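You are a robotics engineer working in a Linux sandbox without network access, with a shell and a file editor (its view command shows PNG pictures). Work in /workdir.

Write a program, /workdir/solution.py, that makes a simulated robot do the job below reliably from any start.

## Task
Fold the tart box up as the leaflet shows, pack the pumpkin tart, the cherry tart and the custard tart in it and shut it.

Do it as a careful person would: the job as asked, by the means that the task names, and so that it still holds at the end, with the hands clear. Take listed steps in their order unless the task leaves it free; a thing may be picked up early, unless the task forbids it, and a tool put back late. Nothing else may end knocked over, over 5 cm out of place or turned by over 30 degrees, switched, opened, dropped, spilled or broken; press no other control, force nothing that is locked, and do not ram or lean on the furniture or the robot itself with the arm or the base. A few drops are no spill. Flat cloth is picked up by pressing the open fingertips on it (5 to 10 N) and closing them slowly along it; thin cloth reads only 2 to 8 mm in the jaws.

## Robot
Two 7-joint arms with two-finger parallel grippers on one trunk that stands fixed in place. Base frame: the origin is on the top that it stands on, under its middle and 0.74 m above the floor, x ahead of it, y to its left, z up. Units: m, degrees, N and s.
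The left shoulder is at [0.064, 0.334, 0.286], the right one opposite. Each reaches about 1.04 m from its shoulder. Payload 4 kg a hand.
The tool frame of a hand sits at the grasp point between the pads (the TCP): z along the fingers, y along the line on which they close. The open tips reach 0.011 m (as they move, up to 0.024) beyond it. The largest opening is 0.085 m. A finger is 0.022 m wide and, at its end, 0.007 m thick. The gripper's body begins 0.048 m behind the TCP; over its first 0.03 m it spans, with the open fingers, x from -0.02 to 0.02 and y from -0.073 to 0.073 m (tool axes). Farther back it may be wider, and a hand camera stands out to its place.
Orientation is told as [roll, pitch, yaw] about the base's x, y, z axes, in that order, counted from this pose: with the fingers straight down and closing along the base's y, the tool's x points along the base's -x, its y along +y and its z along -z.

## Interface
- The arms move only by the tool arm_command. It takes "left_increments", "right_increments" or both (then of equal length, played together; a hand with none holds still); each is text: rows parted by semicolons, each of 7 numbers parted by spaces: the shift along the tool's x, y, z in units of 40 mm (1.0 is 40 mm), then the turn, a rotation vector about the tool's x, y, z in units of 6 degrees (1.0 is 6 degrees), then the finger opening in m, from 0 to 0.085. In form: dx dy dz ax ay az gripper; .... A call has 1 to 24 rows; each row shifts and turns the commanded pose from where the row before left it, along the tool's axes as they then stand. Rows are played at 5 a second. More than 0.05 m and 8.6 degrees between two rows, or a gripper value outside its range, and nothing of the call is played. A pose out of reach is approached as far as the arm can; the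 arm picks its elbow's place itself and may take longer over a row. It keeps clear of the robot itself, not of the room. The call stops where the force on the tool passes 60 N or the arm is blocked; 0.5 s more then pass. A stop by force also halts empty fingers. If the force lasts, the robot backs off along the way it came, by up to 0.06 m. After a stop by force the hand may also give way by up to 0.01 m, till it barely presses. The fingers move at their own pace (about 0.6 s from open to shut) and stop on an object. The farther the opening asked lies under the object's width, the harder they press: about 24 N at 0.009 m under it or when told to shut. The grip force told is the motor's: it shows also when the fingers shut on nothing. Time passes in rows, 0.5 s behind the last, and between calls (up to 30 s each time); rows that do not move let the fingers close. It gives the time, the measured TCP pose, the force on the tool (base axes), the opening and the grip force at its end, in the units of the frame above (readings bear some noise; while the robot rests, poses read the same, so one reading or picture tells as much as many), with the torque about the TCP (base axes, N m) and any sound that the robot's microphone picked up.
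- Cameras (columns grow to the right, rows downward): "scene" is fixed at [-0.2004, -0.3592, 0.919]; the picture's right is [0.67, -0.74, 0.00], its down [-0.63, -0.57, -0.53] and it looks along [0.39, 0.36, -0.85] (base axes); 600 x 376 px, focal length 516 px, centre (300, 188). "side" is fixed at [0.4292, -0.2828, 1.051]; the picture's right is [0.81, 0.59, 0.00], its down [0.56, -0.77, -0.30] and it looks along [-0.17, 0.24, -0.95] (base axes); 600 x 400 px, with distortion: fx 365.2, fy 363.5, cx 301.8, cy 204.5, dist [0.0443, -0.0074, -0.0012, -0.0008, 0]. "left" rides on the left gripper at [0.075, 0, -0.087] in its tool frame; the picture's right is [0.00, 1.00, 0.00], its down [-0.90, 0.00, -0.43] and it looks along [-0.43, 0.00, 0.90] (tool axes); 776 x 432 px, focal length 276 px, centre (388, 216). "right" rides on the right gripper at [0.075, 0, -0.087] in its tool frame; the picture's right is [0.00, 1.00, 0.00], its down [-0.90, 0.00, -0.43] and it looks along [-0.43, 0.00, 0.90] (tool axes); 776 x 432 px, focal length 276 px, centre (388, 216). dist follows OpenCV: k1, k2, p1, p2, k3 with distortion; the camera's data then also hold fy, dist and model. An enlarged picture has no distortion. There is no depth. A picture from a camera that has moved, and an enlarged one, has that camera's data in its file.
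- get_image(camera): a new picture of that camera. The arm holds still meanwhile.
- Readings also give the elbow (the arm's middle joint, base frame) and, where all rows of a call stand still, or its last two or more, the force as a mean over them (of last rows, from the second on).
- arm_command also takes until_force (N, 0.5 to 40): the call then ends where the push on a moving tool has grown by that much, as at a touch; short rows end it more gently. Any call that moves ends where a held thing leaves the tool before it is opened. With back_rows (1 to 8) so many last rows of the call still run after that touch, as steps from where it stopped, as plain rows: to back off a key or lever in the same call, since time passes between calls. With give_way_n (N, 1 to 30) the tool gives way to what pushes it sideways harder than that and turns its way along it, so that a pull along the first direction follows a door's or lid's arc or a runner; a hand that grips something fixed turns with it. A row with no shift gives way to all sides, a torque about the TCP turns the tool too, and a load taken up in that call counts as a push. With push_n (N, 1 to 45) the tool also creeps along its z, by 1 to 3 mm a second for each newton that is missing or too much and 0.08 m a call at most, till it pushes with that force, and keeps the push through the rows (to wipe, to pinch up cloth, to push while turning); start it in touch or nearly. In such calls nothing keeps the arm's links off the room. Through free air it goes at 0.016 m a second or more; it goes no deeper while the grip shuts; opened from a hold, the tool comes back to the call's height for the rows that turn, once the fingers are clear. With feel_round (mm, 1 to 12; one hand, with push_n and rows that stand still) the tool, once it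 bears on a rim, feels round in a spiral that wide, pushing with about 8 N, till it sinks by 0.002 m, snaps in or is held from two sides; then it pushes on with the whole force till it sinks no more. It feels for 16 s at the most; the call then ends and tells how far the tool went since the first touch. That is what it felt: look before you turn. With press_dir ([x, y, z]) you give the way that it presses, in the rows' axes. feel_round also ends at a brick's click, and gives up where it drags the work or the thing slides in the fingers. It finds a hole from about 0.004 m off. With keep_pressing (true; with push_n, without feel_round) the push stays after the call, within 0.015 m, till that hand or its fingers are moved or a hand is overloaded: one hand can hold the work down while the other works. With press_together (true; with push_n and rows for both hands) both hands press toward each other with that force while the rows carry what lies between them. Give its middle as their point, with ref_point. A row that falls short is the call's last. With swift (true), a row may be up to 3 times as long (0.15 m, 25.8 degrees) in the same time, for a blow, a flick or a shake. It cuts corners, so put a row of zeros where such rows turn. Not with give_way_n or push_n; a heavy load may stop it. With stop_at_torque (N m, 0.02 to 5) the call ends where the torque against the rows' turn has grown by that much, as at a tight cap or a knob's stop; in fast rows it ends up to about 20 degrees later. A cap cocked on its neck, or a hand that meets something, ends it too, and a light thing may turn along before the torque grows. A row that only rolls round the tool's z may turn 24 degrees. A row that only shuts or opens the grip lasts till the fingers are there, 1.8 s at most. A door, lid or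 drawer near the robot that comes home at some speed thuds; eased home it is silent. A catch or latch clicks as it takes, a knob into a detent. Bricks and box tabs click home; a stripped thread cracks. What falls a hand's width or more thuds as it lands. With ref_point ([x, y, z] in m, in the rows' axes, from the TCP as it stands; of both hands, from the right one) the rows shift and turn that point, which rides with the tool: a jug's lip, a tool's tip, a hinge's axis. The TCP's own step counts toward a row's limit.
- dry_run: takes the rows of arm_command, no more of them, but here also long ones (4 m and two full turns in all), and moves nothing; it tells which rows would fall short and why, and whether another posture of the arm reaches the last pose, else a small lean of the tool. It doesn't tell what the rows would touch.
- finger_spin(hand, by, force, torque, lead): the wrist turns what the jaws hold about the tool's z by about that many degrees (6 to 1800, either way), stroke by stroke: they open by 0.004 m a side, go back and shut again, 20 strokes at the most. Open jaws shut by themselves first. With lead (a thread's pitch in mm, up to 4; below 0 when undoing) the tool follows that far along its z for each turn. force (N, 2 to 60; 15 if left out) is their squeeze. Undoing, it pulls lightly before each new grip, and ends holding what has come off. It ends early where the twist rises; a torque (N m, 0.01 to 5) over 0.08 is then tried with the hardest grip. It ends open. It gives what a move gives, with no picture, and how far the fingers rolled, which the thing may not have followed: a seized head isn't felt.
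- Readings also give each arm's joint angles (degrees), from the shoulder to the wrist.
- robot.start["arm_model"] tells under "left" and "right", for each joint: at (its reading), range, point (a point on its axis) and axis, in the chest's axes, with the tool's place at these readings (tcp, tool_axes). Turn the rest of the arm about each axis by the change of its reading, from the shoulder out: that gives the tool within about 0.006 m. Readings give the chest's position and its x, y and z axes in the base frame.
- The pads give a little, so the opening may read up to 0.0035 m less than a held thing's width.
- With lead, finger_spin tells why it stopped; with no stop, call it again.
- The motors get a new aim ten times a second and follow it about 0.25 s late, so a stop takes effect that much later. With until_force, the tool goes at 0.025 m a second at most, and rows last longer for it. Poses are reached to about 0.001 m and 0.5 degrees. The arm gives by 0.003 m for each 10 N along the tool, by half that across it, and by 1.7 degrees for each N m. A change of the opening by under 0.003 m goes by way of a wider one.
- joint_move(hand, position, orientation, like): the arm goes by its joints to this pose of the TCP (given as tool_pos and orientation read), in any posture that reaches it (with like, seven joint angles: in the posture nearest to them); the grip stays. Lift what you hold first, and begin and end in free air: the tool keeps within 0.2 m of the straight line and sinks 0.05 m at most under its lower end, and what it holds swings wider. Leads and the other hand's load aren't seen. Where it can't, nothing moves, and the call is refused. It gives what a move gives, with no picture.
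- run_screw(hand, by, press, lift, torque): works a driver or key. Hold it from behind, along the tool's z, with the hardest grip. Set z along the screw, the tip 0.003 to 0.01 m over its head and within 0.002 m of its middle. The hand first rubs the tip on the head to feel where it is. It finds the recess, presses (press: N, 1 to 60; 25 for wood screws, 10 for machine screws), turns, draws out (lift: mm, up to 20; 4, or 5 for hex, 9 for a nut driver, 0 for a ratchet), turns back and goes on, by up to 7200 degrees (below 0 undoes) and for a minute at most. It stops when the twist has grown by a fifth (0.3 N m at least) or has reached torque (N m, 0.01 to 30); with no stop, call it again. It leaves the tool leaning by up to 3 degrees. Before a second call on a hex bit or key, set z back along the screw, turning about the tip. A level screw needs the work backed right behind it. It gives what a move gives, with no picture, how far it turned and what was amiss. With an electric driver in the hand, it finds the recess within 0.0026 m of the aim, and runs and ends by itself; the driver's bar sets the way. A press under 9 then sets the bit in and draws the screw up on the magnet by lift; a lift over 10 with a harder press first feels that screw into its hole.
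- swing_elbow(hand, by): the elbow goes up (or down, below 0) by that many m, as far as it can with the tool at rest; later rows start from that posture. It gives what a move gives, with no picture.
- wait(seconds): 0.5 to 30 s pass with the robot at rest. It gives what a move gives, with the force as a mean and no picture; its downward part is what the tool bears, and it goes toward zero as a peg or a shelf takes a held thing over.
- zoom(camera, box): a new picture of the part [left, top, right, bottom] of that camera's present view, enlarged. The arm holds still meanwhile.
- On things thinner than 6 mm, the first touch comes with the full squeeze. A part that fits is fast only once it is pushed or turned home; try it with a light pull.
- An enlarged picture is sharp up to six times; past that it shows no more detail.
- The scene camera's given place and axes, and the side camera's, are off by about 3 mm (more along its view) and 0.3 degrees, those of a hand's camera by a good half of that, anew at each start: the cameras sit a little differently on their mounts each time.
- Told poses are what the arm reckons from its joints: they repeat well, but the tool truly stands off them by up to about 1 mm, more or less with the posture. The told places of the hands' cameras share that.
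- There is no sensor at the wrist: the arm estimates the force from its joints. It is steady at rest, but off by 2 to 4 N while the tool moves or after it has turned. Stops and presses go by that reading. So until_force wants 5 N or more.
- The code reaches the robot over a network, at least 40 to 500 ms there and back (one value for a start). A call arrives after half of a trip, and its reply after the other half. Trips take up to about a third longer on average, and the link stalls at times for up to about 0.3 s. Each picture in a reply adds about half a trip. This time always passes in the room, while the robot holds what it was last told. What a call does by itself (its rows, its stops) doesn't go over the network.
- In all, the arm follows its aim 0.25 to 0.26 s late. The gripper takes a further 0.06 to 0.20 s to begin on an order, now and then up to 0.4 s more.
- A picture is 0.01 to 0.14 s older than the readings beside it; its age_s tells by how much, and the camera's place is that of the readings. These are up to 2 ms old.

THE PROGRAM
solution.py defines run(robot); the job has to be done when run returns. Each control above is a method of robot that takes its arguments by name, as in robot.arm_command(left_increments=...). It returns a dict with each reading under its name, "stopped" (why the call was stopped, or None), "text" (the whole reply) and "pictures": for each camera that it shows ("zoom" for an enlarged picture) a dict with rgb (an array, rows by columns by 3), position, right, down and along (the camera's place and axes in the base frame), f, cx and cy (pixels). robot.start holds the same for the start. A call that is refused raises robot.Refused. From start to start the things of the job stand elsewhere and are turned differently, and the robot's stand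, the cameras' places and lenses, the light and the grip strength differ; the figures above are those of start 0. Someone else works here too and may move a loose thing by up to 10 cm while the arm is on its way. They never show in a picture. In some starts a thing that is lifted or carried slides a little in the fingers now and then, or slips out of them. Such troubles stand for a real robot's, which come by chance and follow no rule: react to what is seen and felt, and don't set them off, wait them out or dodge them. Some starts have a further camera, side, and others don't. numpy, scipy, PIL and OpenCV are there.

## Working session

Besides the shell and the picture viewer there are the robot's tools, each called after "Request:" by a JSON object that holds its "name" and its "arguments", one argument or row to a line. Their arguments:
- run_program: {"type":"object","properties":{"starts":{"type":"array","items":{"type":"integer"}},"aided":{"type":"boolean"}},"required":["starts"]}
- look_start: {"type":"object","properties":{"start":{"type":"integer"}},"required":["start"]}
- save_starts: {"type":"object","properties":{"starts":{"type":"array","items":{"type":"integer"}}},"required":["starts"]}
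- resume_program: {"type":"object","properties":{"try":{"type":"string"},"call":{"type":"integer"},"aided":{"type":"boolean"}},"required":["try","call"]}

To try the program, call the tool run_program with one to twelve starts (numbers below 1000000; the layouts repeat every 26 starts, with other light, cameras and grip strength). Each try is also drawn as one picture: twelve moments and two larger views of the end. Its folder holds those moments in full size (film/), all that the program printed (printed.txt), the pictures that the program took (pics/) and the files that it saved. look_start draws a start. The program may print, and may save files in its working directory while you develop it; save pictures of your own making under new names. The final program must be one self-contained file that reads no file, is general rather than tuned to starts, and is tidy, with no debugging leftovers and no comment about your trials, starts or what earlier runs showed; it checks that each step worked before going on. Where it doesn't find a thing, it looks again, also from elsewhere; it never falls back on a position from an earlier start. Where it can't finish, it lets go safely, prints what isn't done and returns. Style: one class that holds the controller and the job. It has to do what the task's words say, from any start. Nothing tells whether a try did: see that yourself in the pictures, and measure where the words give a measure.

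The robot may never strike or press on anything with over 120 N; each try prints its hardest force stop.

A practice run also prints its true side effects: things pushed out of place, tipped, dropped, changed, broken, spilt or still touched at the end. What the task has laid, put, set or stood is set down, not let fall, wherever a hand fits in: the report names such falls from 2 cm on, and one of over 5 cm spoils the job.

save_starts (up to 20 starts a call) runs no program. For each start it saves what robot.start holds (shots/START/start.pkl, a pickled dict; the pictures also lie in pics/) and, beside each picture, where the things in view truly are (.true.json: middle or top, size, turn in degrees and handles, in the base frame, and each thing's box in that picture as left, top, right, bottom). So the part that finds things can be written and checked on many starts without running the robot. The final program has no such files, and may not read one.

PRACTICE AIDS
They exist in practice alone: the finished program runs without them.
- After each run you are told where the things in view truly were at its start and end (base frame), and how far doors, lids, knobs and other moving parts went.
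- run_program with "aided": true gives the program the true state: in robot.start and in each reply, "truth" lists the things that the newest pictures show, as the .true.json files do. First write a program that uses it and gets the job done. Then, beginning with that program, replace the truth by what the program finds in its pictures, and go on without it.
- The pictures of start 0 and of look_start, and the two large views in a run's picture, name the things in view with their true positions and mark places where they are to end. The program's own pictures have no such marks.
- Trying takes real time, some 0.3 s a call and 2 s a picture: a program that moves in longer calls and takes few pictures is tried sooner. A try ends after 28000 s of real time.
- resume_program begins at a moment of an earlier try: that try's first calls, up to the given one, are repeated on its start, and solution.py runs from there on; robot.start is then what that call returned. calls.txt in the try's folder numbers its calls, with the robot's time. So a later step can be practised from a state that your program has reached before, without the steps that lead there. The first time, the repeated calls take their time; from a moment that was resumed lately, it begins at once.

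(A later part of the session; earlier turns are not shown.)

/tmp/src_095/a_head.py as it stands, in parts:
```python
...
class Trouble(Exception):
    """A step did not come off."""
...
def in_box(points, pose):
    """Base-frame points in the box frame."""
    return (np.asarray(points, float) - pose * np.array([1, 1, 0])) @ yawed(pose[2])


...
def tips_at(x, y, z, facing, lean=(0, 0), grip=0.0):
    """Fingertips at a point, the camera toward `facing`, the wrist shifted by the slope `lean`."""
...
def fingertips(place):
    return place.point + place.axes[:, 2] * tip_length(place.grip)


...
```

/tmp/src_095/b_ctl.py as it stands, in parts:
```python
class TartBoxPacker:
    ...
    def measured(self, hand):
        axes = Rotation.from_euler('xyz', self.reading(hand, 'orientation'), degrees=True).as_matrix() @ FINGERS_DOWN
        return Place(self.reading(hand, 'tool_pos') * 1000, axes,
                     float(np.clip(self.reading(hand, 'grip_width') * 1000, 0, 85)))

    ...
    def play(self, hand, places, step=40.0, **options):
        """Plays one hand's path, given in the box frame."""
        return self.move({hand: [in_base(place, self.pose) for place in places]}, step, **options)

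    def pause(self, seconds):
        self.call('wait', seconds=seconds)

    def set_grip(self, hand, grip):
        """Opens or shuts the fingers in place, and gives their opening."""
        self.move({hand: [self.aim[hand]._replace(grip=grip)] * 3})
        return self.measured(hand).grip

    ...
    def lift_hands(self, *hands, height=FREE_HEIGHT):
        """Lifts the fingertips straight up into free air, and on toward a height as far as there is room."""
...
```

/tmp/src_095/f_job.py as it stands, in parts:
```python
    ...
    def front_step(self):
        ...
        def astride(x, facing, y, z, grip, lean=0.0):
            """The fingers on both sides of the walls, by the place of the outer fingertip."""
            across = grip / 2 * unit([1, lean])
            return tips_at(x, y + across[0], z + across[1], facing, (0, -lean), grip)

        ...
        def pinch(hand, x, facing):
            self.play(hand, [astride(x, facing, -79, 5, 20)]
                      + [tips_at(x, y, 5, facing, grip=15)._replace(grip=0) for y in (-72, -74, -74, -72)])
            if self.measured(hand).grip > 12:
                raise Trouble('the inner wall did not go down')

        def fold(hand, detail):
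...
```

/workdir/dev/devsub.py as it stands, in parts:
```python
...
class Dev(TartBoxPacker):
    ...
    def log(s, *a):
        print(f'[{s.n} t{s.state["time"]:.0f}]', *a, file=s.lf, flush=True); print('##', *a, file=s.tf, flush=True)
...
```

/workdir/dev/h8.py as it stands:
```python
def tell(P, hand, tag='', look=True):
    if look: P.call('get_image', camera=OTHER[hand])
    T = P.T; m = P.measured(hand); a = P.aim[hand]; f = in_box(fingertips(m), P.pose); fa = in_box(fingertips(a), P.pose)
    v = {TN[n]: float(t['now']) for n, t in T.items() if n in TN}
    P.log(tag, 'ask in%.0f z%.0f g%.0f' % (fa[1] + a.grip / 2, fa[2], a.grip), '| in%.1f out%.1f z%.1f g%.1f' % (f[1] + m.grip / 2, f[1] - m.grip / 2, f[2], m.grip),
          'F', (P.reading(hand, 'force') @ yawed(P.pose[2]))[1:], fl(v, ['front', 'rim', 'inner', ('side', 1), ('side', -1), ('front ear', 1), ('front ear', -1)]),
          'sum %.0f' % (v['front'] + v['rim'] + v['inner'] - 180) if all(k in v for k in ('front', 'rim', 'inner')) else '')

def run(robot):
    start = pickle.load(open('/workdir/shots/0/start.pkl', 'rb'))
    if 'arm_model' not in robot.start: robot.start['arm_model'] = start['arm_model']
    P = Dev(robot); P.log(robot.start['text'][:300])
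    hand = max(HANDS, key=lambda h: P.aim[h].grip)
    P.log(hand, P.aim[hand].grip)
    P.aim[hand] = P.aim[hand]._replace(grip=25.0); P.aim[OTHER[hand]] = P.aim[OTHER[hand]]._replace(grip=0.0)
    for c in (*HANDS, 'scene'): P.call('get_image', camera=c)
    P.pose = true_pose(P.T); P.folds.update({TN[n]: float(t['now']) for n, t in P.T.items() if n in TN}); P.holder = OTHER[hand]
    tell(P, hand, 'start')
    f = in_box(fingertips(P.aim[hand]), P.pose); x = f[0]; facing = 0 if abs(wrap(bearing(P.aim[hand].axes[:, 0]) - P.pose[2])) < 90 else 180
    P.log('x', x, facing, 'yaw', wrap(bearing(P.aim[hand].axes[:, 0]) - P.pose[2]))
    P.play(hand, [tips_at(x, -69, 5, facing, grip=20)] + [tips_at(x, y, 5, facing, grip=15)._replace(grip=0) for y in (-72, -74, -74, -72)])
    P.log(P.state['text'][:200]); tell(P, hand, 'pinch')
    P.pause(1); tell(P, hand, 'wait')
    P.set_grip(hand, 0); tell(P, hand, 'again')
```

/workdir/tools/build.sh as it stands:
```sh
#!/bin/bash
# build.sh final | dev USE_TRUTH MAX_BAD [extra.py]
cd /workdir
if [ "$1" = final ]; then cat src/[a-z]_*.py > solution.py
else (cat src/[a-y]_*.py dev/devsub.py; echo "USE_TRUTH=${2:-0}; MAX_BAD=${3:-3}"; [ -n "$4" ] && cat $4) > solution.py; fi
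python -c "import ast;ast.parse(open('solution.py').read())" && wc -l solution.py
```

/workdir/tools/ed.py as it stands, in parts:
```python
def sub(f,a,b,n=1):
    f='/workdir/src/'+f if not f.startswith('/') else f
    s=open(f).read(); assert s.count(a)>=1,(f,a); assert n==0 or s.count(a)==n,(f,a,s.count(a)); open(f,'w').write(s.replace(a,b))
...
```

View /tmp/m.png

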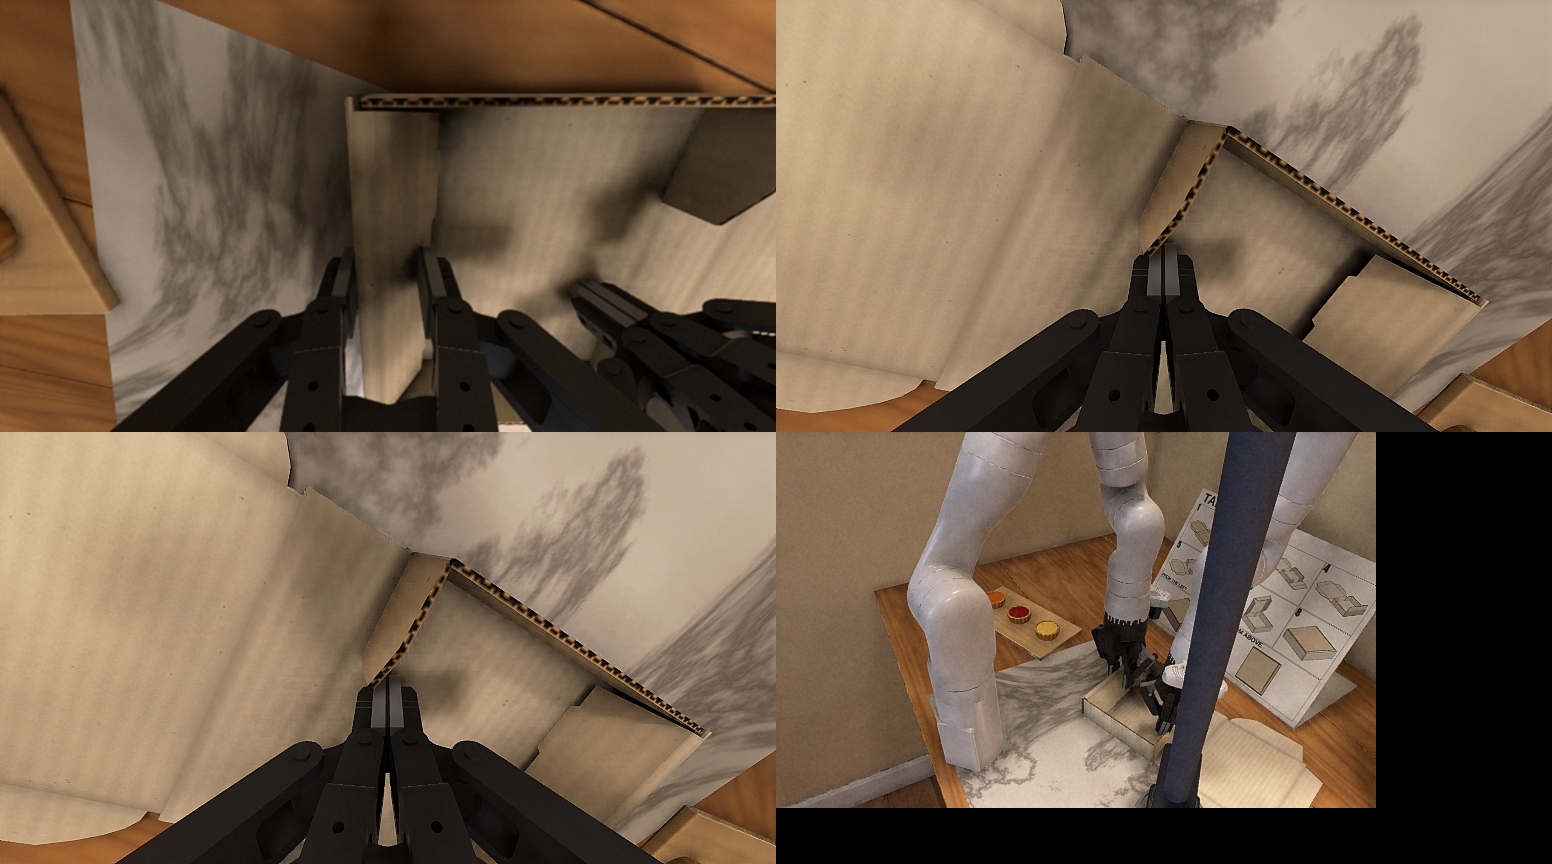

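```bash
cd /workdir; python - <<'E'
src=open('dev/h8.py').read()
head=src[:src.index("    P.play(hand, [tips_at(x, -69, 5")]
head=head.replace("P.log(robot.start['text'][:300])","P.log(robot.start['stopped'], robot.start['text'][-300:])")
open('dev/h8head.py','w').write(head+'''
    def A(y, z, g): return tips_at(x, y + g / 2, z, facing, grip=g)
    def mid(): 
        t = P.T.get('inner wall'); 
        if t: P.log('   inner mid', in_box(np.array(t['centre']) * 1000, P.pose)[1:], t.get('size'), 'clicks', P.clicks)
    def go(tag, rows, step=40):
        P.play(hand, rows, step); tell(P, hand, tag); mid()
    def shut(y, z): return tips_at(x, y, z, facing, grip=15)._replace(grip=0)
    mid()
''')
open('dev/h9.py','w').write(open('dev/h8head.py').read()+'''
    go('sink', [A(-78, 17, 25), A(-78, 11, 25), A(-78, 5, 25)])
    go('pinch', [A(-79, 5, 20)] + [shut(y, 5) for y in (-72, -74, -74, -72)])
    z = in_box(fingertips(P.measured(hand)), P.pose)[2]
    go('unload', [shut(-72, z)] * 3)
    go('up3', [shut(-72, z + 3)] * 3)
    go('up6', [shut(-73, z + 6)] * 3)
    go('open', [A(-79, z + 3, 22)] * 2 + [A(-79, z, 22), A(-79, 11, 22), A(-79, 5, 22)])
    go('pinch', [A(-79, 5, 20)] + [shut(y, 5) for y in (-72, -74, -74, -72)])
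''')
E
tools/build.sh dev 0 7 dev/h9.py
```

```text
1959 solution.py
```

Request:
{"name": "resume_program", "arguments": {
  "try": "095_start206",
  "call": 218,
  "aided": true
}}

```text
start 206: the program ran to its end; ended at 451 s after 20 calls; force stops 0; side effects: tart box is still touched; tart box front is still touched; tart box inner is still touched; picture: runs/097_start206/film.png
truly, at the start (base frame, m): tart box middle [0.153, 0.198, 0.002], turned -146.0 degrees; pumpkin tart middle [0.438, 0.472, 0.019], turned 156.0 degrees; tart box inside top [0.154, 0.196, 0.003], turned -146.0 degrees; cherry tart middle [0.403, 0.393, 0.019], turned 156.0 degrees; custard tart middle [0.368, 0.315, 0.019], turned 156.0 degrees; tart box leaflet middle [0.463, -0.077, 0.133], turned -129.0 degrees; tart box left lid wing middle [0.339, 0.091, 0.002], turned to 0.0 degrees (shut 90.0, open 0.0); tart box lid middle [0.258, 0.041, 0.002], turned to 0.0 degrees (shut 90.0, open 0.0); tart box lid flap middle [0.307, -0.032, 0.002], turned to 0.0 degrees (shut 90.0, open 0.0); tart box left back ear middle [0.293, 0.176, 0.002], turned to 0.0 degrees (shut 90.0, open 0.0); tart board middle [0.403, 0.393, 0.005], turned 156.0 degrees; tart box back wall middle [0.207, 0.117, 0.002], turned to -0.0 degrees (shut 90.0, open 0.0); tart box right lid wing middle [0.181, -0.015, 0.002], turned to 0.0 degrees (shut 90.0, open 0.0); tart box left side middle [0.24, 0.256, 0.002], turned to 0.0 degrees (shut 90.0, open 0.0); tart box right back ear middle [0.12, 0.059, 0.002], turned to 0.0 degrees (shut 90.0, open 0.0); tart box left front ear middle [0.184, 0.338, 0.002], turned to -0.0 degrees (shut 90.0, open 0.0)
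truly, at the end (base frame, m): tart box middle [0.224, 0.077, 0.001], turned 155.0 degrees; pumpkin tart middle [0.438, 0.472, 0.019], turned 156.0 degrees; tart box inside top [0.224, 0.076, 0.003], turned 155.0 degrees; cherry tart middle [0.403, 0.393, 0.019], turned 156.0 degrees; custard tart middle [0.368, 0.315, 0.019], turned 156.0 degrees; tart box inner wall middle [0.254, 0.141, 0.024], turned to 103.4 degrees (shut 90.0, open 0.0); tart box front wall middle [0.257, 0.146, 0.022], turned to 89.6 degrees (shut 90.0, open 0.0); tart box wall top middle [0.256, 0.143, 0.043], turned to 77.0 degrees (shut 90.0, open 0.0); tart box right back ear middle [0.138, 0.039, 0.022], turned to 93.6 degrees (shut 90.0, open 0.0); tart box left front ear middle [0.309, 0.118, 0.023], turned to 89.5 degrees (shut 90.0, open 0.0); tart box back wall middle [0.183, -0.011, 0.002], turned to 1.0 degrees (shut 90.0, open 0.0); tart box right front ear middle [0.203, 0.169, 0.023], turned to 89.5 degrees (shut 90.0, open 0.0); tart box right side middle [0.148, 0.113, 0.022], turned to 88.3 degrees (shut 90.0, open 0.0); tart box left back ear middle [0.248, -0.015, 0.022], turned to 90.6 degrees (shut 90.0, open 0.0); tart box left side middle [0.301, 0.041, 0.022], turned to 88.3 degrees (shut 90.0, open 0.0); tart box lid middle [0.143, -0.094, 0.003], turned to -0.5 degrees (shut 90.0, open 0.0)
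truly, parts that move: tart box left lid wing turns from 90 (shut) to 0 (open) degrees: 0 at the start, 0 to 0 on the way, 0 at the end; tart box lid turns from 90 (shut) to 0 (open) degrees: 0 at the start, -0.5 to 0 on the way, -0.5 at the end; tart box lid flap turns from 90 (shut) to 0 (open) degrees: 0 at the start, 0 to 0 on the way, 0 at the end; tart box left back ear turns from 90 (shut) to 0 (open) degrees: 0 at the start, 0 to 90.7 on the way, 90.6 at the end; tart box back wall turns from 90 (shut) to 0 (open) degrees: -0 at the start, -0 to 1.1 on the way, 1 at the end; tart box right lid wing turns from 90 (shut) to 0 (open) degrees: 0 at the start, 0 to 0 on the way, 0 at the end; tart box left side turns from 90 (shut) to 0 (open) degrees: 0 at the start, 0 to 90.2 on the way, 88.3 at the end; tart box right back ear turns from 90 (shut) to 0 (open) degrees: 0 at the start, 0 to 93.7 on the way, 93.6 at the end
```

```bash
cd /workdir; cat $(ls -d runs/* | tail -1)/log.txt | cut -c1-330
```

```text
[0 t434] stopped in row 9 (left hand): the held thing left the tool; the commanded pose is now the measured one 0.1999, -0.1259, 0.6258]
left joints allow a turn about the tool's z of: [270.0, -230.0]
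chest position: [0.0001, 0.0, 0.2856]
chest axes: [[1.0, 0.0, 0.0003], [0.0, 1.0, 0.0], [-0.0003, 0.0, 1.0]]
stopped in row 9 (left hand): the held thing left the tool; the commanded pose is now the measured one
[0 t434] left 25.6
[4 t434] start ask in-53 z17 g25 | in-52.7 out-78.3 z17.4 g25.6 F [-0.2 -2.2] front=88 rim=97 inner=45 s+=90 s-=90 fe+=90 fe-=90 sum 50
[4 t434] x -9.075621009144426 180 yaw -179.90832102374785
[4 t434]    inner mid [-57.7  26. ] None clicks 0
[8 t439] sink ask in-53 z5 g25 | in-53.3 out-78.5 z6.7 g25.2 F [-0.4  6.4] front=89 rim=98 inner=58 s+=90 s-=90 fe+=90 fe-=90 sum 64
[8 t439]    inner mid [-61.7  24. ] None clicks 0
[10 t441] pinch ask in-70 z5 g0 | in-59.4 out-78.1 z6.3 g18.7 F [3.2 3.4] front=88 rim=82 inner=84 s+=88 s-=88 fe+=89 fe-=89 sum 74
[10 t441]    inner mid [-64.9  24. ] None clicks 0
[12 t443] unload ask in-72 z6 g0 | in-61.2 out-78.1 z6.5 g16.9 F [5.6 1.5] front=89 rim=76 inner=92 s+=88 s-=88 fe+=89 fe-=89 sum 77
[12 t443]    inner mid [-66.1  25. ] None clicks 0
[14 t444] up3 ask in-72 z9 g0 | in-68.3 out-77.7 z6.5 g9.4 F [-3.8 -5.1] front=90 rim=72 inner=108 s+=88 s-=88 fe+=90 fe-=90 sum 90
[14 t444]    inner mid [-69.8  24. ] None clicks 0
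[16 t446] up6 ask in-73 z12 g0 | in-68.3 out-77.7 z8.7 g9.4 F [ 2.2 -9.5] front=90 rim=72 inner=108 s+=88 s-=88 fe+=90 fe-=90 sum 90
[16 t446]    inner mid [-69.6  26. ] None clicks 0
[18 t448] open ask in-57 z5 g22 | in-56.8 out-79.1 z4.7 g22.3 F [-0.5  0.5] front=90 rim=76 inner=103 s+=88 s-=88 fe+=90 fe-=90 sum 88
[18 t448]    inner mid [-69.3  24. ] None clicks 0
[20 t450] pinch ask in-72 z5 g0 | in-68.3 out-77.7 z4.7 g9.4 F [-1.4  1.7] front=90 rim=77 inner=103 s+=88 s-=88 fe+=90 fe-=90 sum 90
[20 t450]    inner mid [-70.1  24. ] None clicks 0
```

```bash
cd /workdir/tools; cat > e1.py <<'E'
from ed import *
sub('f_job.py', '''            self.play(hand, [astride(x, facing, -79, 5, 20)]
                      + [tips_at(x, y, 5, facing, grip=15)._replace(grip=0) for y in (-72, -74, -74, -72)])
            if self.measured(hand).grip > 12:
                raise Trouble('the inner wall did not go down')
''', '''            def shut(y, z):
                return tips_at(x, y, z, facing, grip=15)._replace(grip=0)

            self.play(hand, [astride(x, facing, -79, 5, 20)] + [shut(y, 5) for y in (-72, -74, -74, -72)])
            # Tabs that rub on the floor come free when the pinched wall is eased up.
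            for lift in (2, 4, 6, 9):
                if self.measured(hand).grip > 12:
                    self.play(hand, [shut(-72, 5 + lift)] * 5 + [shut(-72, 5)] * (lift > 9))
            if self.measured(hand).grip > 12:
                raise Trouble('the inner wall did not go down')
''')
E
cat ed.py | head -20
```

```text
def sub(f,a,b,n=1):
    f='/workdir/src/'+f if not f.startswith('/') else f
    s=open(f).read(); assert s.count(a)>=1,(f,a); assert n==0 or s.count(a)==n,(f,a,s.count(a)); open(f,'w').write(s.replace(a,b))
def between(f,a,b,new):
    f='/workdir/src/'+f if not f.startswith('/') else f
    s=open(f).read(); i=s.index(a); j=s.index(b,i+1) if b else len(s); open(f,'w').write(s[:i]+new+s[j:])
```

```bash
cd /workdir/tools; cat > e1.py <<'E'
from ed import *
sub('f_job.py', '''            self.play(hand, [astride(x, facing, -79, 5, 20)]
                      + [tips_at(x, y, 5, facing, grip=15)._replace(grip=0) for y in (-72, -74, -74, -72)])
            if self.measured(hand).grip > 12:
                raise Trouble('the inner wall did not go down')
''', '''            def shut(y, z):
                return tips_at(x, y, z, facing, grip=15)._replace(grip=0)

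            self.play(hand, [astride(x, facing, -79, 5, 20)] + [shut(y, 5) for y in (-72, -74, -74, -72)])
            # Tabs that rub on the floor come free when the pinched wall is eased up.
            height = fingertips(self.measured(hand))[2]
            for lift in (3, 6, 9):
                if self.measured(hand).grip > 12:
                    self.play(hand, [shut(-72, height + lift)] * 6 + [shut(-72, height)] * 2)
            if self.measured(hand).grip > 12:
                raise Trouble('the inner wall did not go down')
''')
E
python e1.py; cd ..; python - <<'E'
h=open('dev/h8head.py').read()
open('dev/h9.py','w').write(h+'''
    go('sink', [A(-78, 17, 25), A(-78, 11, 25), A(-78, 5, 25)])
    play = P.play; skip = [1]
    def played(hand, places, *a, **k):
        if skip: return skip.pop()
        r = play(hand, places, *a, **k); tell(P, hand, look=False); return r
    P.play = played
    P.folds.update(front=89, rim=82, inner=97)
    try: P.front_step().method(hand, (x, facing))
    except Trouble as e: P.log('TROUBLE', e)
    P.play = play; P.lift_hands(hand); tell(P, hand, 'end'); mid()
''')
open('dev/h10.py','w').write(h+'''
    go('sink', [A(-78, 17, 25), A(-78, 11, 25), A(-78, 5, 25)])
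    go('pinch', [A(-79, 5, 20)] + [shut(y, 5) for y in (-72, -74, -74, -72)])
    P.set_grip(hand, 35); P.lift_hands(hand, height=95); P.pause(10); tell(P, hand, 'sprung')
    P.play(hand, [tips_at(x, -182, 90, -90)]); tell(P, hand, 'hover')
    play = P.play
    def played(hand, places, *a, **k):
        r = play(hand, places, *a, **k); tell(P, hand); return r
    P.play = played
    P.folds.update(front=40, rim=30, inner=30)
    try: P.front_step().method(hand, (x, facing))
    except Trouble as e: P.log('TROUBLE', e)
    P.play = play; P.lift_hands(hand); tell(P, hand, 'end'); mid()
''')
E
tools/build.sh dev 0 7 dev/h9.py
```

```text
1968 solution.py
```

Request:
{"name": "resume_program", "arguments": {
  "try": "095_start206",
  "call": 218,
  "aided": true
}}

```text
start 206: the program crashed; ended at 448 s after 13 calls; force stops 0; side effects: tart box is still touched; tart box roll is still touched; picture: runs/098_start206/film.png
truly, at the start (base frame, m): tart box middle [0.153, 0.198, 0.002], turned -146.0 degrees; pumpkin tart middle [0.438, 0.472, 0.019], turned 156.0 degrees; tart box inside top [0.154, 0.196, 0.003], turned -146.0 degrees; cherry tart middle [0.403, 0.393, 0.019], turned 156.0 degrees; custard tart middle [0.368, 0.315, 0.019], turned 156.0 degrees; tart box leaflet middle [0.463, -0.077, 0.133], turned -129.0 degrees; tart box left lid wing middle [0.339, 0.091, 0.002], turned to 0.0 degrees (shut 90.0, open 0.0); tart box lid middle [0.258, 0.041, 0.002], turned to 0.0 degrees (shut 90.0, open 0.0); tart box lid flap middle [0.307, -0.032, 0.002], turned to 0.0 degrees (shut 90.0, open 0.0); tart box left back ear middle [0.293, 0.176, 0.002], turned to 0.0 degrees (shut 90.0, open 0.0); tart board middle [0.403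, 0.393, 0.005], turned 156.0 degrees; tart box back wall middle [0.207, 0.117, 0.002], turned to -0.0 degrees (shut 90.0, open 0.0); tart box right lid wing middle [0.181, -0.015, 0.002], turned to 0.0 degrees (shut 90.0, open 0.0); tart box left side middle [0.24, 0.256, 0.002], turned to 0.0 degrees (shut 90.0, open 0.0); tart box right back ear middle [0.12, 0.059, 0.002], turned to 0.0 degrees (shut 90.0, open 0.0); tart box left front ear middle [0.184, 0.338, 0.002], turned to -0.0 degrees (shut 90.0, open 0.0)
truly, at the end (base frame, m): tart box middle [0.224, 0.076, 0.001], turned 155.0 degrees; pumpkin tart middle [0.438, 0.472, 0.019], turned 156.0 degrees; tart box inside top [0.223, 0.075, 0.003], turned 155.0 degrees; cherry tart middle [0.403, 0.393, 0.019], turned 156.0 degrees; custard tart middle [0.368, 0.315, 0.019], turned 156.0 degrees; tart box wall top middle [0.256, 0.143, 0.043], turned to 84.6 degrees (shut 90.0, open 0.0); tart box right back ear middle [0.138, 0.038, 0.022], turned to 93.6 degrees (shut 90.0, open 0.0); tart box inner wall middle [0.254, 0.139, 0.023], turned to 94.4 degrees (shut 90.0, open 0.0); tart box front wall middle [0.257, 0.146, 0.022], turned to 89.6 degrees (shut 90.0, open 0.0); tart box back wall middle [0.182, -0.011, 0.001], turned to 0.4 degrees (shut 90.0, open 0.0); tart box left front ear middle [0.309, 0.117, 0.023], turned to 89.6 degrees (shut 90.0, open 0.0); tart box right front ear middle [0.202, 0.168, 0.023], turned to 89.6 degrees (shut 90.0, open 0.0); tart box right side middle [0.148, 0.113, 0.022], turned to 88.7 degrees (shut 90.0, open 0.0); tart box left back ear middle [0.248, -0.016, 0.022], turned to 90.6 degrees (shut 90.0, open 0.0); tart box left side middle [0.3, 0.04, 0.022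], turned to 88.7 degrees (shut 90.0, open 0.0); tart box lid middle [0.143, -0.094, 0.002], turned to -0.3 degrees (shut 90.0, open 0.0)
truly, parts that move: tart box left lid wing turns from 90 (shut) to 0 (open) degrees: 0 at the start, 0 to 0 on the way, 0 at the end; tart box lid turns from 90 (shut) to 0 (open) degrees: 0 at the start, -0.3 to 0 on the way, -0.3 at the end; tart box lid flap turns from 90 (shut) to 0 (open) degrees: 0 at the start, 0 to 0 on the way, 0 at the end; tart box left back ear turns from 90 (shut) to 0 (open) degrees: 0 at the start, 0 to 90.7 on the way, 90.6 at the end; tart box back wall turns from 90 (shut) to 0 (open) degrees: -0 at the start, -0 to 0.4 on the way, 0.4 at the end; tart box right lid wing turns from 90 (shut) to 0 (open) degrees: 0 at the start, 0 to 0 on the way, 0 at the end; tart box left side turns from 90 (shut) to 0 (open) degrees: 0 at the start, 0 to 90.2 on the way, 88.7 at the end; tart box right back ear turns from 90 (shut) to 0 (open) degrees: 0 at the start, 0 to 93.7 on the way, 93.6 at the end
Traceback (most recent call last):
  File "solution.py", line 1968, in run
    P.play = play; P.lift_hands(hand); tell(P, hand, 'end'); mid()
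                   ~~~~~~~~~~~~^^^^^^
  File "solution.py", line 502, in lift_hands
    least = {hand: min(slack(hand, goals[hand]) - 5, 0) for hand in hands}
                       ~~~~~^^^^^^^^^^^^^^^^^^^
  File "solution.py", line 499, in slack
    return min(self.hand_slack(hand, place), self.robot_apart(hand, place, goals[OTHER[hand]]))
               ~~~~~~~~~~~~~~~^^^^^^^^^^^^^
  File "solution.py", line 552, in hand_slack
    return np.minimum(self.joint_slack(hand, place)[0], self.room_slack(place))
                                                        ~~~~~~~~~~~~~~~^^^^^^^
  File "solution.py", line 549, in room_slack
    return (on_map(self.room, middles, 2) - radii).min(-1) - 2
            ~~~~~~^^^^^^^^^^^^^^^^^^^^^^^
  File "solution.py", line 337, in on_map
    cells = ((points - (*MAP_CORNER, 0)) / (coarseness * MAP_CELL) + 0.5).astype(int)[..., :values.ndim]
                                                                                            ^^^^^^^^^^^
AttributeError: 'NoneType' object has no attribute 'ndim'
```

```bash
cd /workdir; cat $(ls -d runs/* | tail -1)/log.txt | cut -c1-230 | tail -n +6; tools/build.sh dev 0 7 dev/h10.py
```

```text
[0 t434] left 25.6
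[4 t434] start ask in-53 z17 g25 | in-52.7 out-78.3 z17.4 g25.6 F [-0.2 -2.2] front=88 rim=97 inner=45 s+=90 s-=90 fe+=90 fe-=90 sum 50
[4 t434] x -9.075621009144426 180 yaw -179.90832102374785
[4 t434]    inner mid [-57.7  26. ] None clicks 0
[8 t439] sink ask in-52 z5 g25 | in-53.1 out-78.3 z6.7 g25.2 F [-0.5  6.2] front=88 rim=98 inner=58 s+=90 s-=90 fe+=90 fe-=90 sum 64
[8 t439]    inner mid [-61.3  24. ] None clicks 0
[9 t441]  ask in-71 z5 g0 | in-59.1 out-77.8 z6.6 g18.7 F [6.2 6. ]  
[10 t443]  ask in-71 z7 g0 | in-68.4 out-77.8 z7.6 g9.4 F [-2.9  1.4]  
[12 t447]  ask in-73 z54 g0 | in-73.3 out-73.3 z53.6 g0.0 F [0.2 0.6]  
[13 t448] heard heard: click, click
1970 solution.py
```

Request:
{"name": "resume_program", "arguments": {
  "try": "095_start206",
  "call": 218,
  "aided": true
}}

```text
start 206: the program crashed; ended at 444 s after 11 calls; force stops 0; side effects: tart box is still touched; tart box inner is still touched; picture: runs/099_start206/film.png
truly, at the start (base frame, m): tart box middle [0.153, 0.198, 0.002], turned -146.0 degrees; pumpkin tart middle [0.438, 0.472, 0.019], turned 156.0 degrees; tart box inside top [0.154, 0.196, 0.003], turned -146.0 degrees; cherry tart middle [0.403, 0.393, 0.019], turned 156.0 degrees; custard tart middle [0.368, 0.315, 0.019], turned 156.0 degrees; tart box leaflet middle [0.463, -0.077, 0.133], turned -129.0 degrees; tart box left lid wing middle [0.339, 0.091, 0.002], turned to 0.0 degrees (shut 90.0, open 0.0); tart box lid middle [0.258, 0.041, 0.002], turned to 0.0 degrees (shut 90.0, open 0.0); tart box lid flap middle [0.307, -0.032, 0.002], turned to 0.0 degrees (shut 90.0, open 0.0); tart box left back ear middle [0.293, 0.176, 0.002], turned to 0.0 degrees (shut 90.0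, open 0.0); tart board middle [0.403, 0.393, 0.005], turned 156.0 degrees; tart box back wall middle [0.207, 0.117, 0.002], turned to -0.0 degrees (shut 90.0, open 0.0); tart box right lid wing middle [0.181, -0.015, 0.002], turned to 0.0 degrees (shut 90.0, open 0.0); tart box left side middle [0.24, 0.256, 0.002], turned to 0.0 degrees (shut 90.0, open 0.0); tart box right back ear middle [0.12, 0.059, 0.002], turned to 0.0 degrees (shut 90.0, open 0.0); tart box left front ear middle [0.184, 0.338, 0.002], turned to -0.0 degrees (shut 90.0, open 0.0)
truly, at the end (base frame, m): tart box middle [0.224, 0.076, 0.001], turned 154.0 degrees; pumpkin tart middle [0.438, 0.472, 0.019], turned 156.0 degrees; tart box inside top [0.223, 0.074, 0.003], turned 154.0 degrees; cherry tart middle [0.403, 0.393, 0.019], turned 156.0 degrees; custard tart middle [0.368, 0.315, 0.019], turned 156.0 degrees; tart box inner wall middle [0.251, 0.131, 0.026], turned to 71.4 degrees (shut 90.0, open 0.0); tart box wall top middle [0.256, 0.143, 0.043], turned to 81.0 degrees (shut 90.0, open 0.0); tart box front wall middle [0.257, 0.146, 0.022], turned to 87.5 degrees (shut 90.0, open 0.0); tart box right back ear middle [0.138, 0.037, 0.022], turned to 93.6 degrees (shut 90.0, open 0.0); tart box left front ear middle [0.309, 0.117, 0.023], turned to 89.3 degrees (shut 90.0, open 0.0); tart box back wall middle [0.182, -0.012, 0.001], turned to 0.4 degrees (shut 90.0, open 0.0); tart box right front ear middle [0.202, 0.167, 0.023], turned to 89.3 degrees (shut 90.0, open 0.0); tart box right side middle [0.148, 0.112, 0.022], turned to 88.3 degrees (shut 90.0, open 0.0); tart box left back ear middle [0.248, -0.017, 0.022], turned to 90.7 degrees (shut 90.0, open 0.0); tart box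 left side middle [0.3, 0.039, 0.022], turned to 88.3 degrees (shut 90.0, open 0.0); tart box lid middle [0.142, -0.095, 0.002], turned to -0.3 degrees (shut 90.0, open 0.0)
truly, parts that move: tart box left lid wing turns from 90 (shut) to 0 (open) degrees: 0 at the start, 0 to 0 on the way, 0 at the end; tart box lid turns from 90 (shut) to 0 (open) degrees: 0 at the start, -0.3 to 0 on the way, -0.3 at the end; tart box lid flap turns from 90 (shut) to 0 (open) degrees: 0 at the start, 0 to 0 on the way, 0 at the end; tart box left back ear turns from 90 (shut) to 0 (open) degrees: 0 at the start, 0 to 90.7 on the way, 90.7 at the end; tart box back wall turns from 90 (shut) to 0 (open) degrees: -0 at the start, -0 to 0.4 on the way, 0.4 at the end; tart box right lid wing turns from 90 (shut) to 0 (open) degrees: 0 at the start, 0 to 0 on the way, 0 at the end; tart box left side turns from 90 (shut) to 0 (open) degrees: 0 at the start, 0 to 90.2 on the way, 88.3 at the end; tart box right back ear turns from 90 (shut) to 0 (open) degrees: 0 at the start, 0 to 93.7 on the way, 93.6 at the end
Traceback (most recent call last):
  File "solution.py", line 1961, in run
    P.set_grip(hand, 35); P.lift_hands(hand, height=95); P.pause(10); tell(P, hand, 'sprung')
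                          ~~~~~~~~~~~~^^^^^^^^^^^^^^^^^
  File "solution.py", line 502, in lift_hands
    least = {hand: min(slack(hand, goals[hand]) - 5, 0) for hand in hands}
                       ~~~~~^^^^^^^^^^^^^^^^^^^
  File "solution.py", line 499, in slack
    return min(self.hand_slack(hand, place), self.robot_apart(hand, place, goals[OTHER[hand]]))
               ~~~~~~~~~~~~~~~^^^^^^^^^^^^^
  File "solution.py", line 552, in hand_slack
    return np.minimum(self.joint_slack(hand, place)[0], self.room_slack(place))
                                                        ~~~~~~~~~~~~~~~^^^^^^^
  File "solution.py", line 549, in room_slack
    return (on_map(self.room, middles, 2) - radii).min(-1) - 2
            ~~~~~~^^^^^^^^^^^^^^^^^^^^^^^
  File "solution.py", line 337, in on_map
    cells = ((points - (*MAP_CORNER, 0)) / (coarseness * MAP_CELL) + 0.5).astype(int)[..., :values.ndim]
                                                                                            ^^^^^^^^^^^
AttributeError: 'NoneType' object has no attribute 'ndim'
```

```bash
cd /workdir; cat $(ls -d runs/* | tail -1)/log.txt | cut -c1-230 | tail -n +6
```

```text
[0 t434] left 25.6
[4 t434] start ask in-53 z17 g25 | in-52.7 out-78.3 z17.4 g25.6 F [-0.2 -2.2] front=88 rim=97 inner=45 s+=90 s-=90 fe+=90 fe-=90 sum 50
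[4 t434] x -9.075621009144426 180 yaw -179.90832102374785
[4 t434]    inner mid [-57.7  26. ] None clicks 0
[8 t439] sink ask in-52 z5 g25 | in-52.8 out-78.4 z6.6 g25.6 F [-1.   5.7] front=89 rim=97 inner=58 s+=90 s-=90 fe+=90 fe-=90 sum 64
[8 t439]    inner mid [-61.6  24. ] None clicks 0
[10 t441] pinch ask in-70 z5 g0 | in-58.6 out-77.7 z6.6 g19.1 F [4.7 3.6] front=88 rim=83 inner=82 s+=89 s-=89 fe+=89 fe-=89 sum 73
[10 t441]    inner mid [-64.3  24. ] None clicks 0
```

```bash
cd /workdir; sed -i 's/P.lift_hands(hand, height=95)/P.move({hand: [raised(P.aim[hand], 90)]}, 35)/; s/P.lift_hands(hand);/P.move({hand: [raised(P.aim[hand], 40)]}, 35);/' dev/h10.py; tools/build.sh dev 0 7 dev/h10.py
```

```text
1970 solution.py
```

Request:
{"name": "resume_program", "arguments": {
  "try": "095_start206",
  "call": 218,
  "aided": true
}}

```text
start 206: the program ran to its end; ended at 483 s after 33 calls; force stops 0; side effects: tart box is still touched; picture: runs/100_start206/film.png
truly, at the start (base frame, m): tart box middle [0.153, 0.198, 0.002], turned -146.0 degrees; pumpkin tart middle [0.438, 0.472, 0.019], turned 156.0 degrees; tart box inside top [0.154, 0.196, 0.003], turned -146.0 degrees; cherry tart middle [0.403, 0.393, 0.019], turned 156.0 degrees; custard tart middle [0.368, 0.315, 0.019], turned 156.0 degrees; tart box leaflet middle [0.463, -0.077, 0.133], turned -129.0 degrees; tart box left lid wing middle [0.339, 0.091, 0.002], turned to 0.0 degrees (shut 90.0, open 0.0); tart box lid middle [0.258, 0.041, 0.002], turned to 0.0 degrees (shut 90.0, open 0.0); tart box lid flap middle [0.307, -0.032, 0.002], turned to 0.0 degrees (shut 90.0, open 0.0); tart box left back ear middle [0.293, 0.176, 0.002], turned to 0.0 degrees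 (shut 90.0, open 0.0); tart board middle [0.403, 0.393, 0.005], turned 156.0 degrees; tart box back wall middle [0.207, 0.117, 0.002], turned to -0.0 degrees (shut 90.0, open 0.0); tart box right lid wing middle [0.181, -0.015, 0.002], turned to 0.0 degrees (shut 90.0, open 0.0); tart box left side middle [0.24, 0.256, 0.002], turned to 0.0 degrees (shut 90.0, open 0.0); tart box right back ear middle [0.12, 0.059, 0.002], turned to 0.0 degrees (shut 90.0, open 0.0); tart box left front ear middle [0.184, 0.338, 0.002], turned to -0.0 degrees (shut 90.0, open 0.0)
truly, at the end (base frame, m): tart box middle [0.224, 0.078, 0.001], turned 155.0 degrees; pumpkin tart middle [0.438, 0.472, 0.019], turned 156.0 degrees; tart box inside top [0.223, 0.076, 0.003], turned 155.0 degrees; cherry tart middle [0.403, 0.393, 0.019], turned 156.0 degrees; custard tart middle [0.368, 0.315, 0.019], turned 156.0 degrees; tart box right back ear middle [0.135, 0.04, 0.025], turned to 93.6 degrees (shut 90.0, open 0.0); tart box back wall middle [0.182, -0.01, 0.001], turned to 0.4 degrees (shut 90.0, open 0.0); tart box inner wall middle [0.271, 0.177, 0.042], turned to 42.6 degrees (shut 90.0, open 0.0); tart box right side middle [0.145, 0.115, 0.022], turned to 81.1 degrees (shut 90.0, open 0.0); tart box left back ear middle [0.251, -0.016, 0.025], turned to 90.6 degrees (shut 90.0, open 0.0); tart box wall top middle [0.274, 0.183, 0.02], turned to 48.9 degrees (shut 90.0, open 0.0); tart box left front ear middle [0.312, 0.119, 0.026], turned to 86.2 degrees (shut 90.0, open 0.0); tart box front wall middle [0.265, 0.165, 0.009], turned to 21.4 degrees (shut 90.0, open 0.0); tart box right front ear middle [0.2, 0.171, 0.026], turned to 88.9 degrees (shut 90.0, open 0.0); tart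 box left side middle [0.303, 0.041, 0.022], turned to 80.4 degrees (shut 90.0, open 0.0); tart box lid middle [0.143, -0.093, 0.002], turned to -0.3 degrees (shut 90.0, open 0.0)
truly, parts that move: tart box left lid wing turns from 90 (shut) to 0 (open) degrees: 0 at the start, 0 to 0 on the way, 0 at the end; tart box lid turns from 90 (shut) to 0 (open) degrees: 0 at the start, -0.3 to 0 on the way, -0.3 at the end; tart box lid flap turns from 90 (shut) to 0 (open) degrees: 0 at the start, 0 to 0 on the way, 0 at the end; tart box left back ear turns from 90 (shut) to 0 (open) degrees: 0 at the start, 0 to 90.7 on the way, 90.6 at the end; tart box back wall turns from 90 (shut) to 0 (open) degrees: -0 at the start, -0 to 0.4 on the way, 0.4 at the end; tart box right lid wing turns from 90 (shut) to 0 (open) degrees: 0 at the start, 0 to 0 on the way, 0 at the end; tart box left side turns from 90 (shut) to 0 (open) degrees: 0 at the start, 0 to 90.2 on the way, 80.4 at the end; tart box right back ear turns from 90 (shut) to 0 (open) degrees: 0 at the start, 0 to 93.7 on the way, 93.6 at the end
```

```bash
cd /workdir; cat $(ls -d runs/* | tail -1)/log.txt | cut -c1-230 | tail -n +10
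```

```text
[7 t437] sink ask in-53 z5 g25 | in-53.0 out-78.9 z7.0 g25.9 F [-0.8  7.5] front=89 rim=98 inner=57 s+=90 s-=90 fe+=90 fe-=90 sum 64
[7 t437]    inner mid [-61.8  24. ] None clicks 0
[9 t439] pinch ask in-70 z5 g0 | in-59.9 out-77.9 z6.2 g18.0 F [2.3 8.3] front=89 rim=77 inner=91 s+=88 s-=88 fe+=90 fe-=90 sum 77
[9 t439]    inner mid [-65.9  24. ] None clicks 0
[13 t454] sprung ask in-52 z96 g35 | in-52.7 out-87.6 z96.1 g34.9 F [-0.3  0.9] front=50 rim=55 inner=47 s+=81 s-=80 fe+=87 fe-=86 sum -27
[15 t457] hover ask in-182 z90 g0 | in-182.7 out-182.7 z89.8 g0.0 F [0.6 0.7] front=50 rim=55 inner=47 s+=81 s-=80 fe+=87 fe-=86 sum -27
[17 t460]  ask in-182 z6 g0 | in-183.2 out-183.2 z5.3 g0.0 F [0.4 2.7] front=50 rim=55 inner=47 s+=81 s-=80 fe+=87 fe-=86 sum -27
[19 t462]  ask in-133 z34 g0 | in-134.2 out-134.2 z33.6 g0.0 F [0.6 1.2] front=50 rim=55 inner=47 s+=81 s-=80 fe+=87 fe-=86 sum -27
[21 t466]  ask in-63 z43 g0 | in-62.9 out-62.9 z44.9 g0.0 F [0.7 4.1] front=56 rim=61 inner=61 s+=89 s-=89 fe+=93 fe-=94 sum -3
[23 t470]  ask in-42 z47 g47 | in-43.1 out-90.3 z46.1 g47.2 F [0.7 0.3] front=26 rim=42 inner=37 s+=81 s-=80 fe+=89 fe-=86 sum -75
[25 t473]  ask in-53 z5 g25 | in-54.2 out-79.0 z5.1 g24.8 F [0.6 3.5] front=8 rim=61 inner=58 s+=81 s-=80 fe+=89 fe-=86 sum -53
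[27 t475]  ask in-72 z5 g0 | in-73.2 out-73.2 z5.6 g0.0 F [1.3 1.8] front=14 rim=60 inner=55 s+=81 s-=80 fe+=89 fe-=86 sum -52
[30 t479]  ask in-73 z54 g0 | in-73.8 out-73.8 z54.0 g0.0 F [-0.2  2. ] front=21 rim=49 inner=43 s+=81 s-=80 fe+=89 fe-=86 sum -67
[33 t482] end ask in-73 z75 g0 | in-73.7 out-73.7 z75.2 g0.0 F [ 0.2 -1.7] front=21 rim=49 inner=43 s+=81 s-=80 fe+=89 fe-=86 sum -67
[33 t482]    inner mid [-109.2   42. ] None clicks 0
```

```bash
cd /workdir; tools/build.sh final; diff solution.py runs/095_start182/solution.py; ls runs | grep -E 'start(21[0-9]|22[0-9])$'
```

```text
1820 solution.py
1498,1506c1498,1499
<             def shut(y, z):
<                 return tips_at(x, y, z, facing, grip=15)._replace(grip=0)
< 
<             self.play(hand, [astride(x, facing, -79, 5, 20)] + [shut(y, 5) for y in (-72, -74, -74, -72)])
<             # Tabs that rub on the floor come free when the pinched wall is eased up.
<             height = fingertips(self.measured(hand))[2]
<             for lift in (3, 6, 9):
<                 if self.measured(hand).grip > 12:
<                     self.play(hand, [shut(-72, height + lift)] * 6 + [shut(-72, height)] * 2)
---
>             self.play(hand, [astride(x, facing, -79, 5, 20)]
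>                       + [tips_at(x, y, 5, facing, grip=15)._replace(grip=0) for y in (-72, -74, -74, -72)])
```

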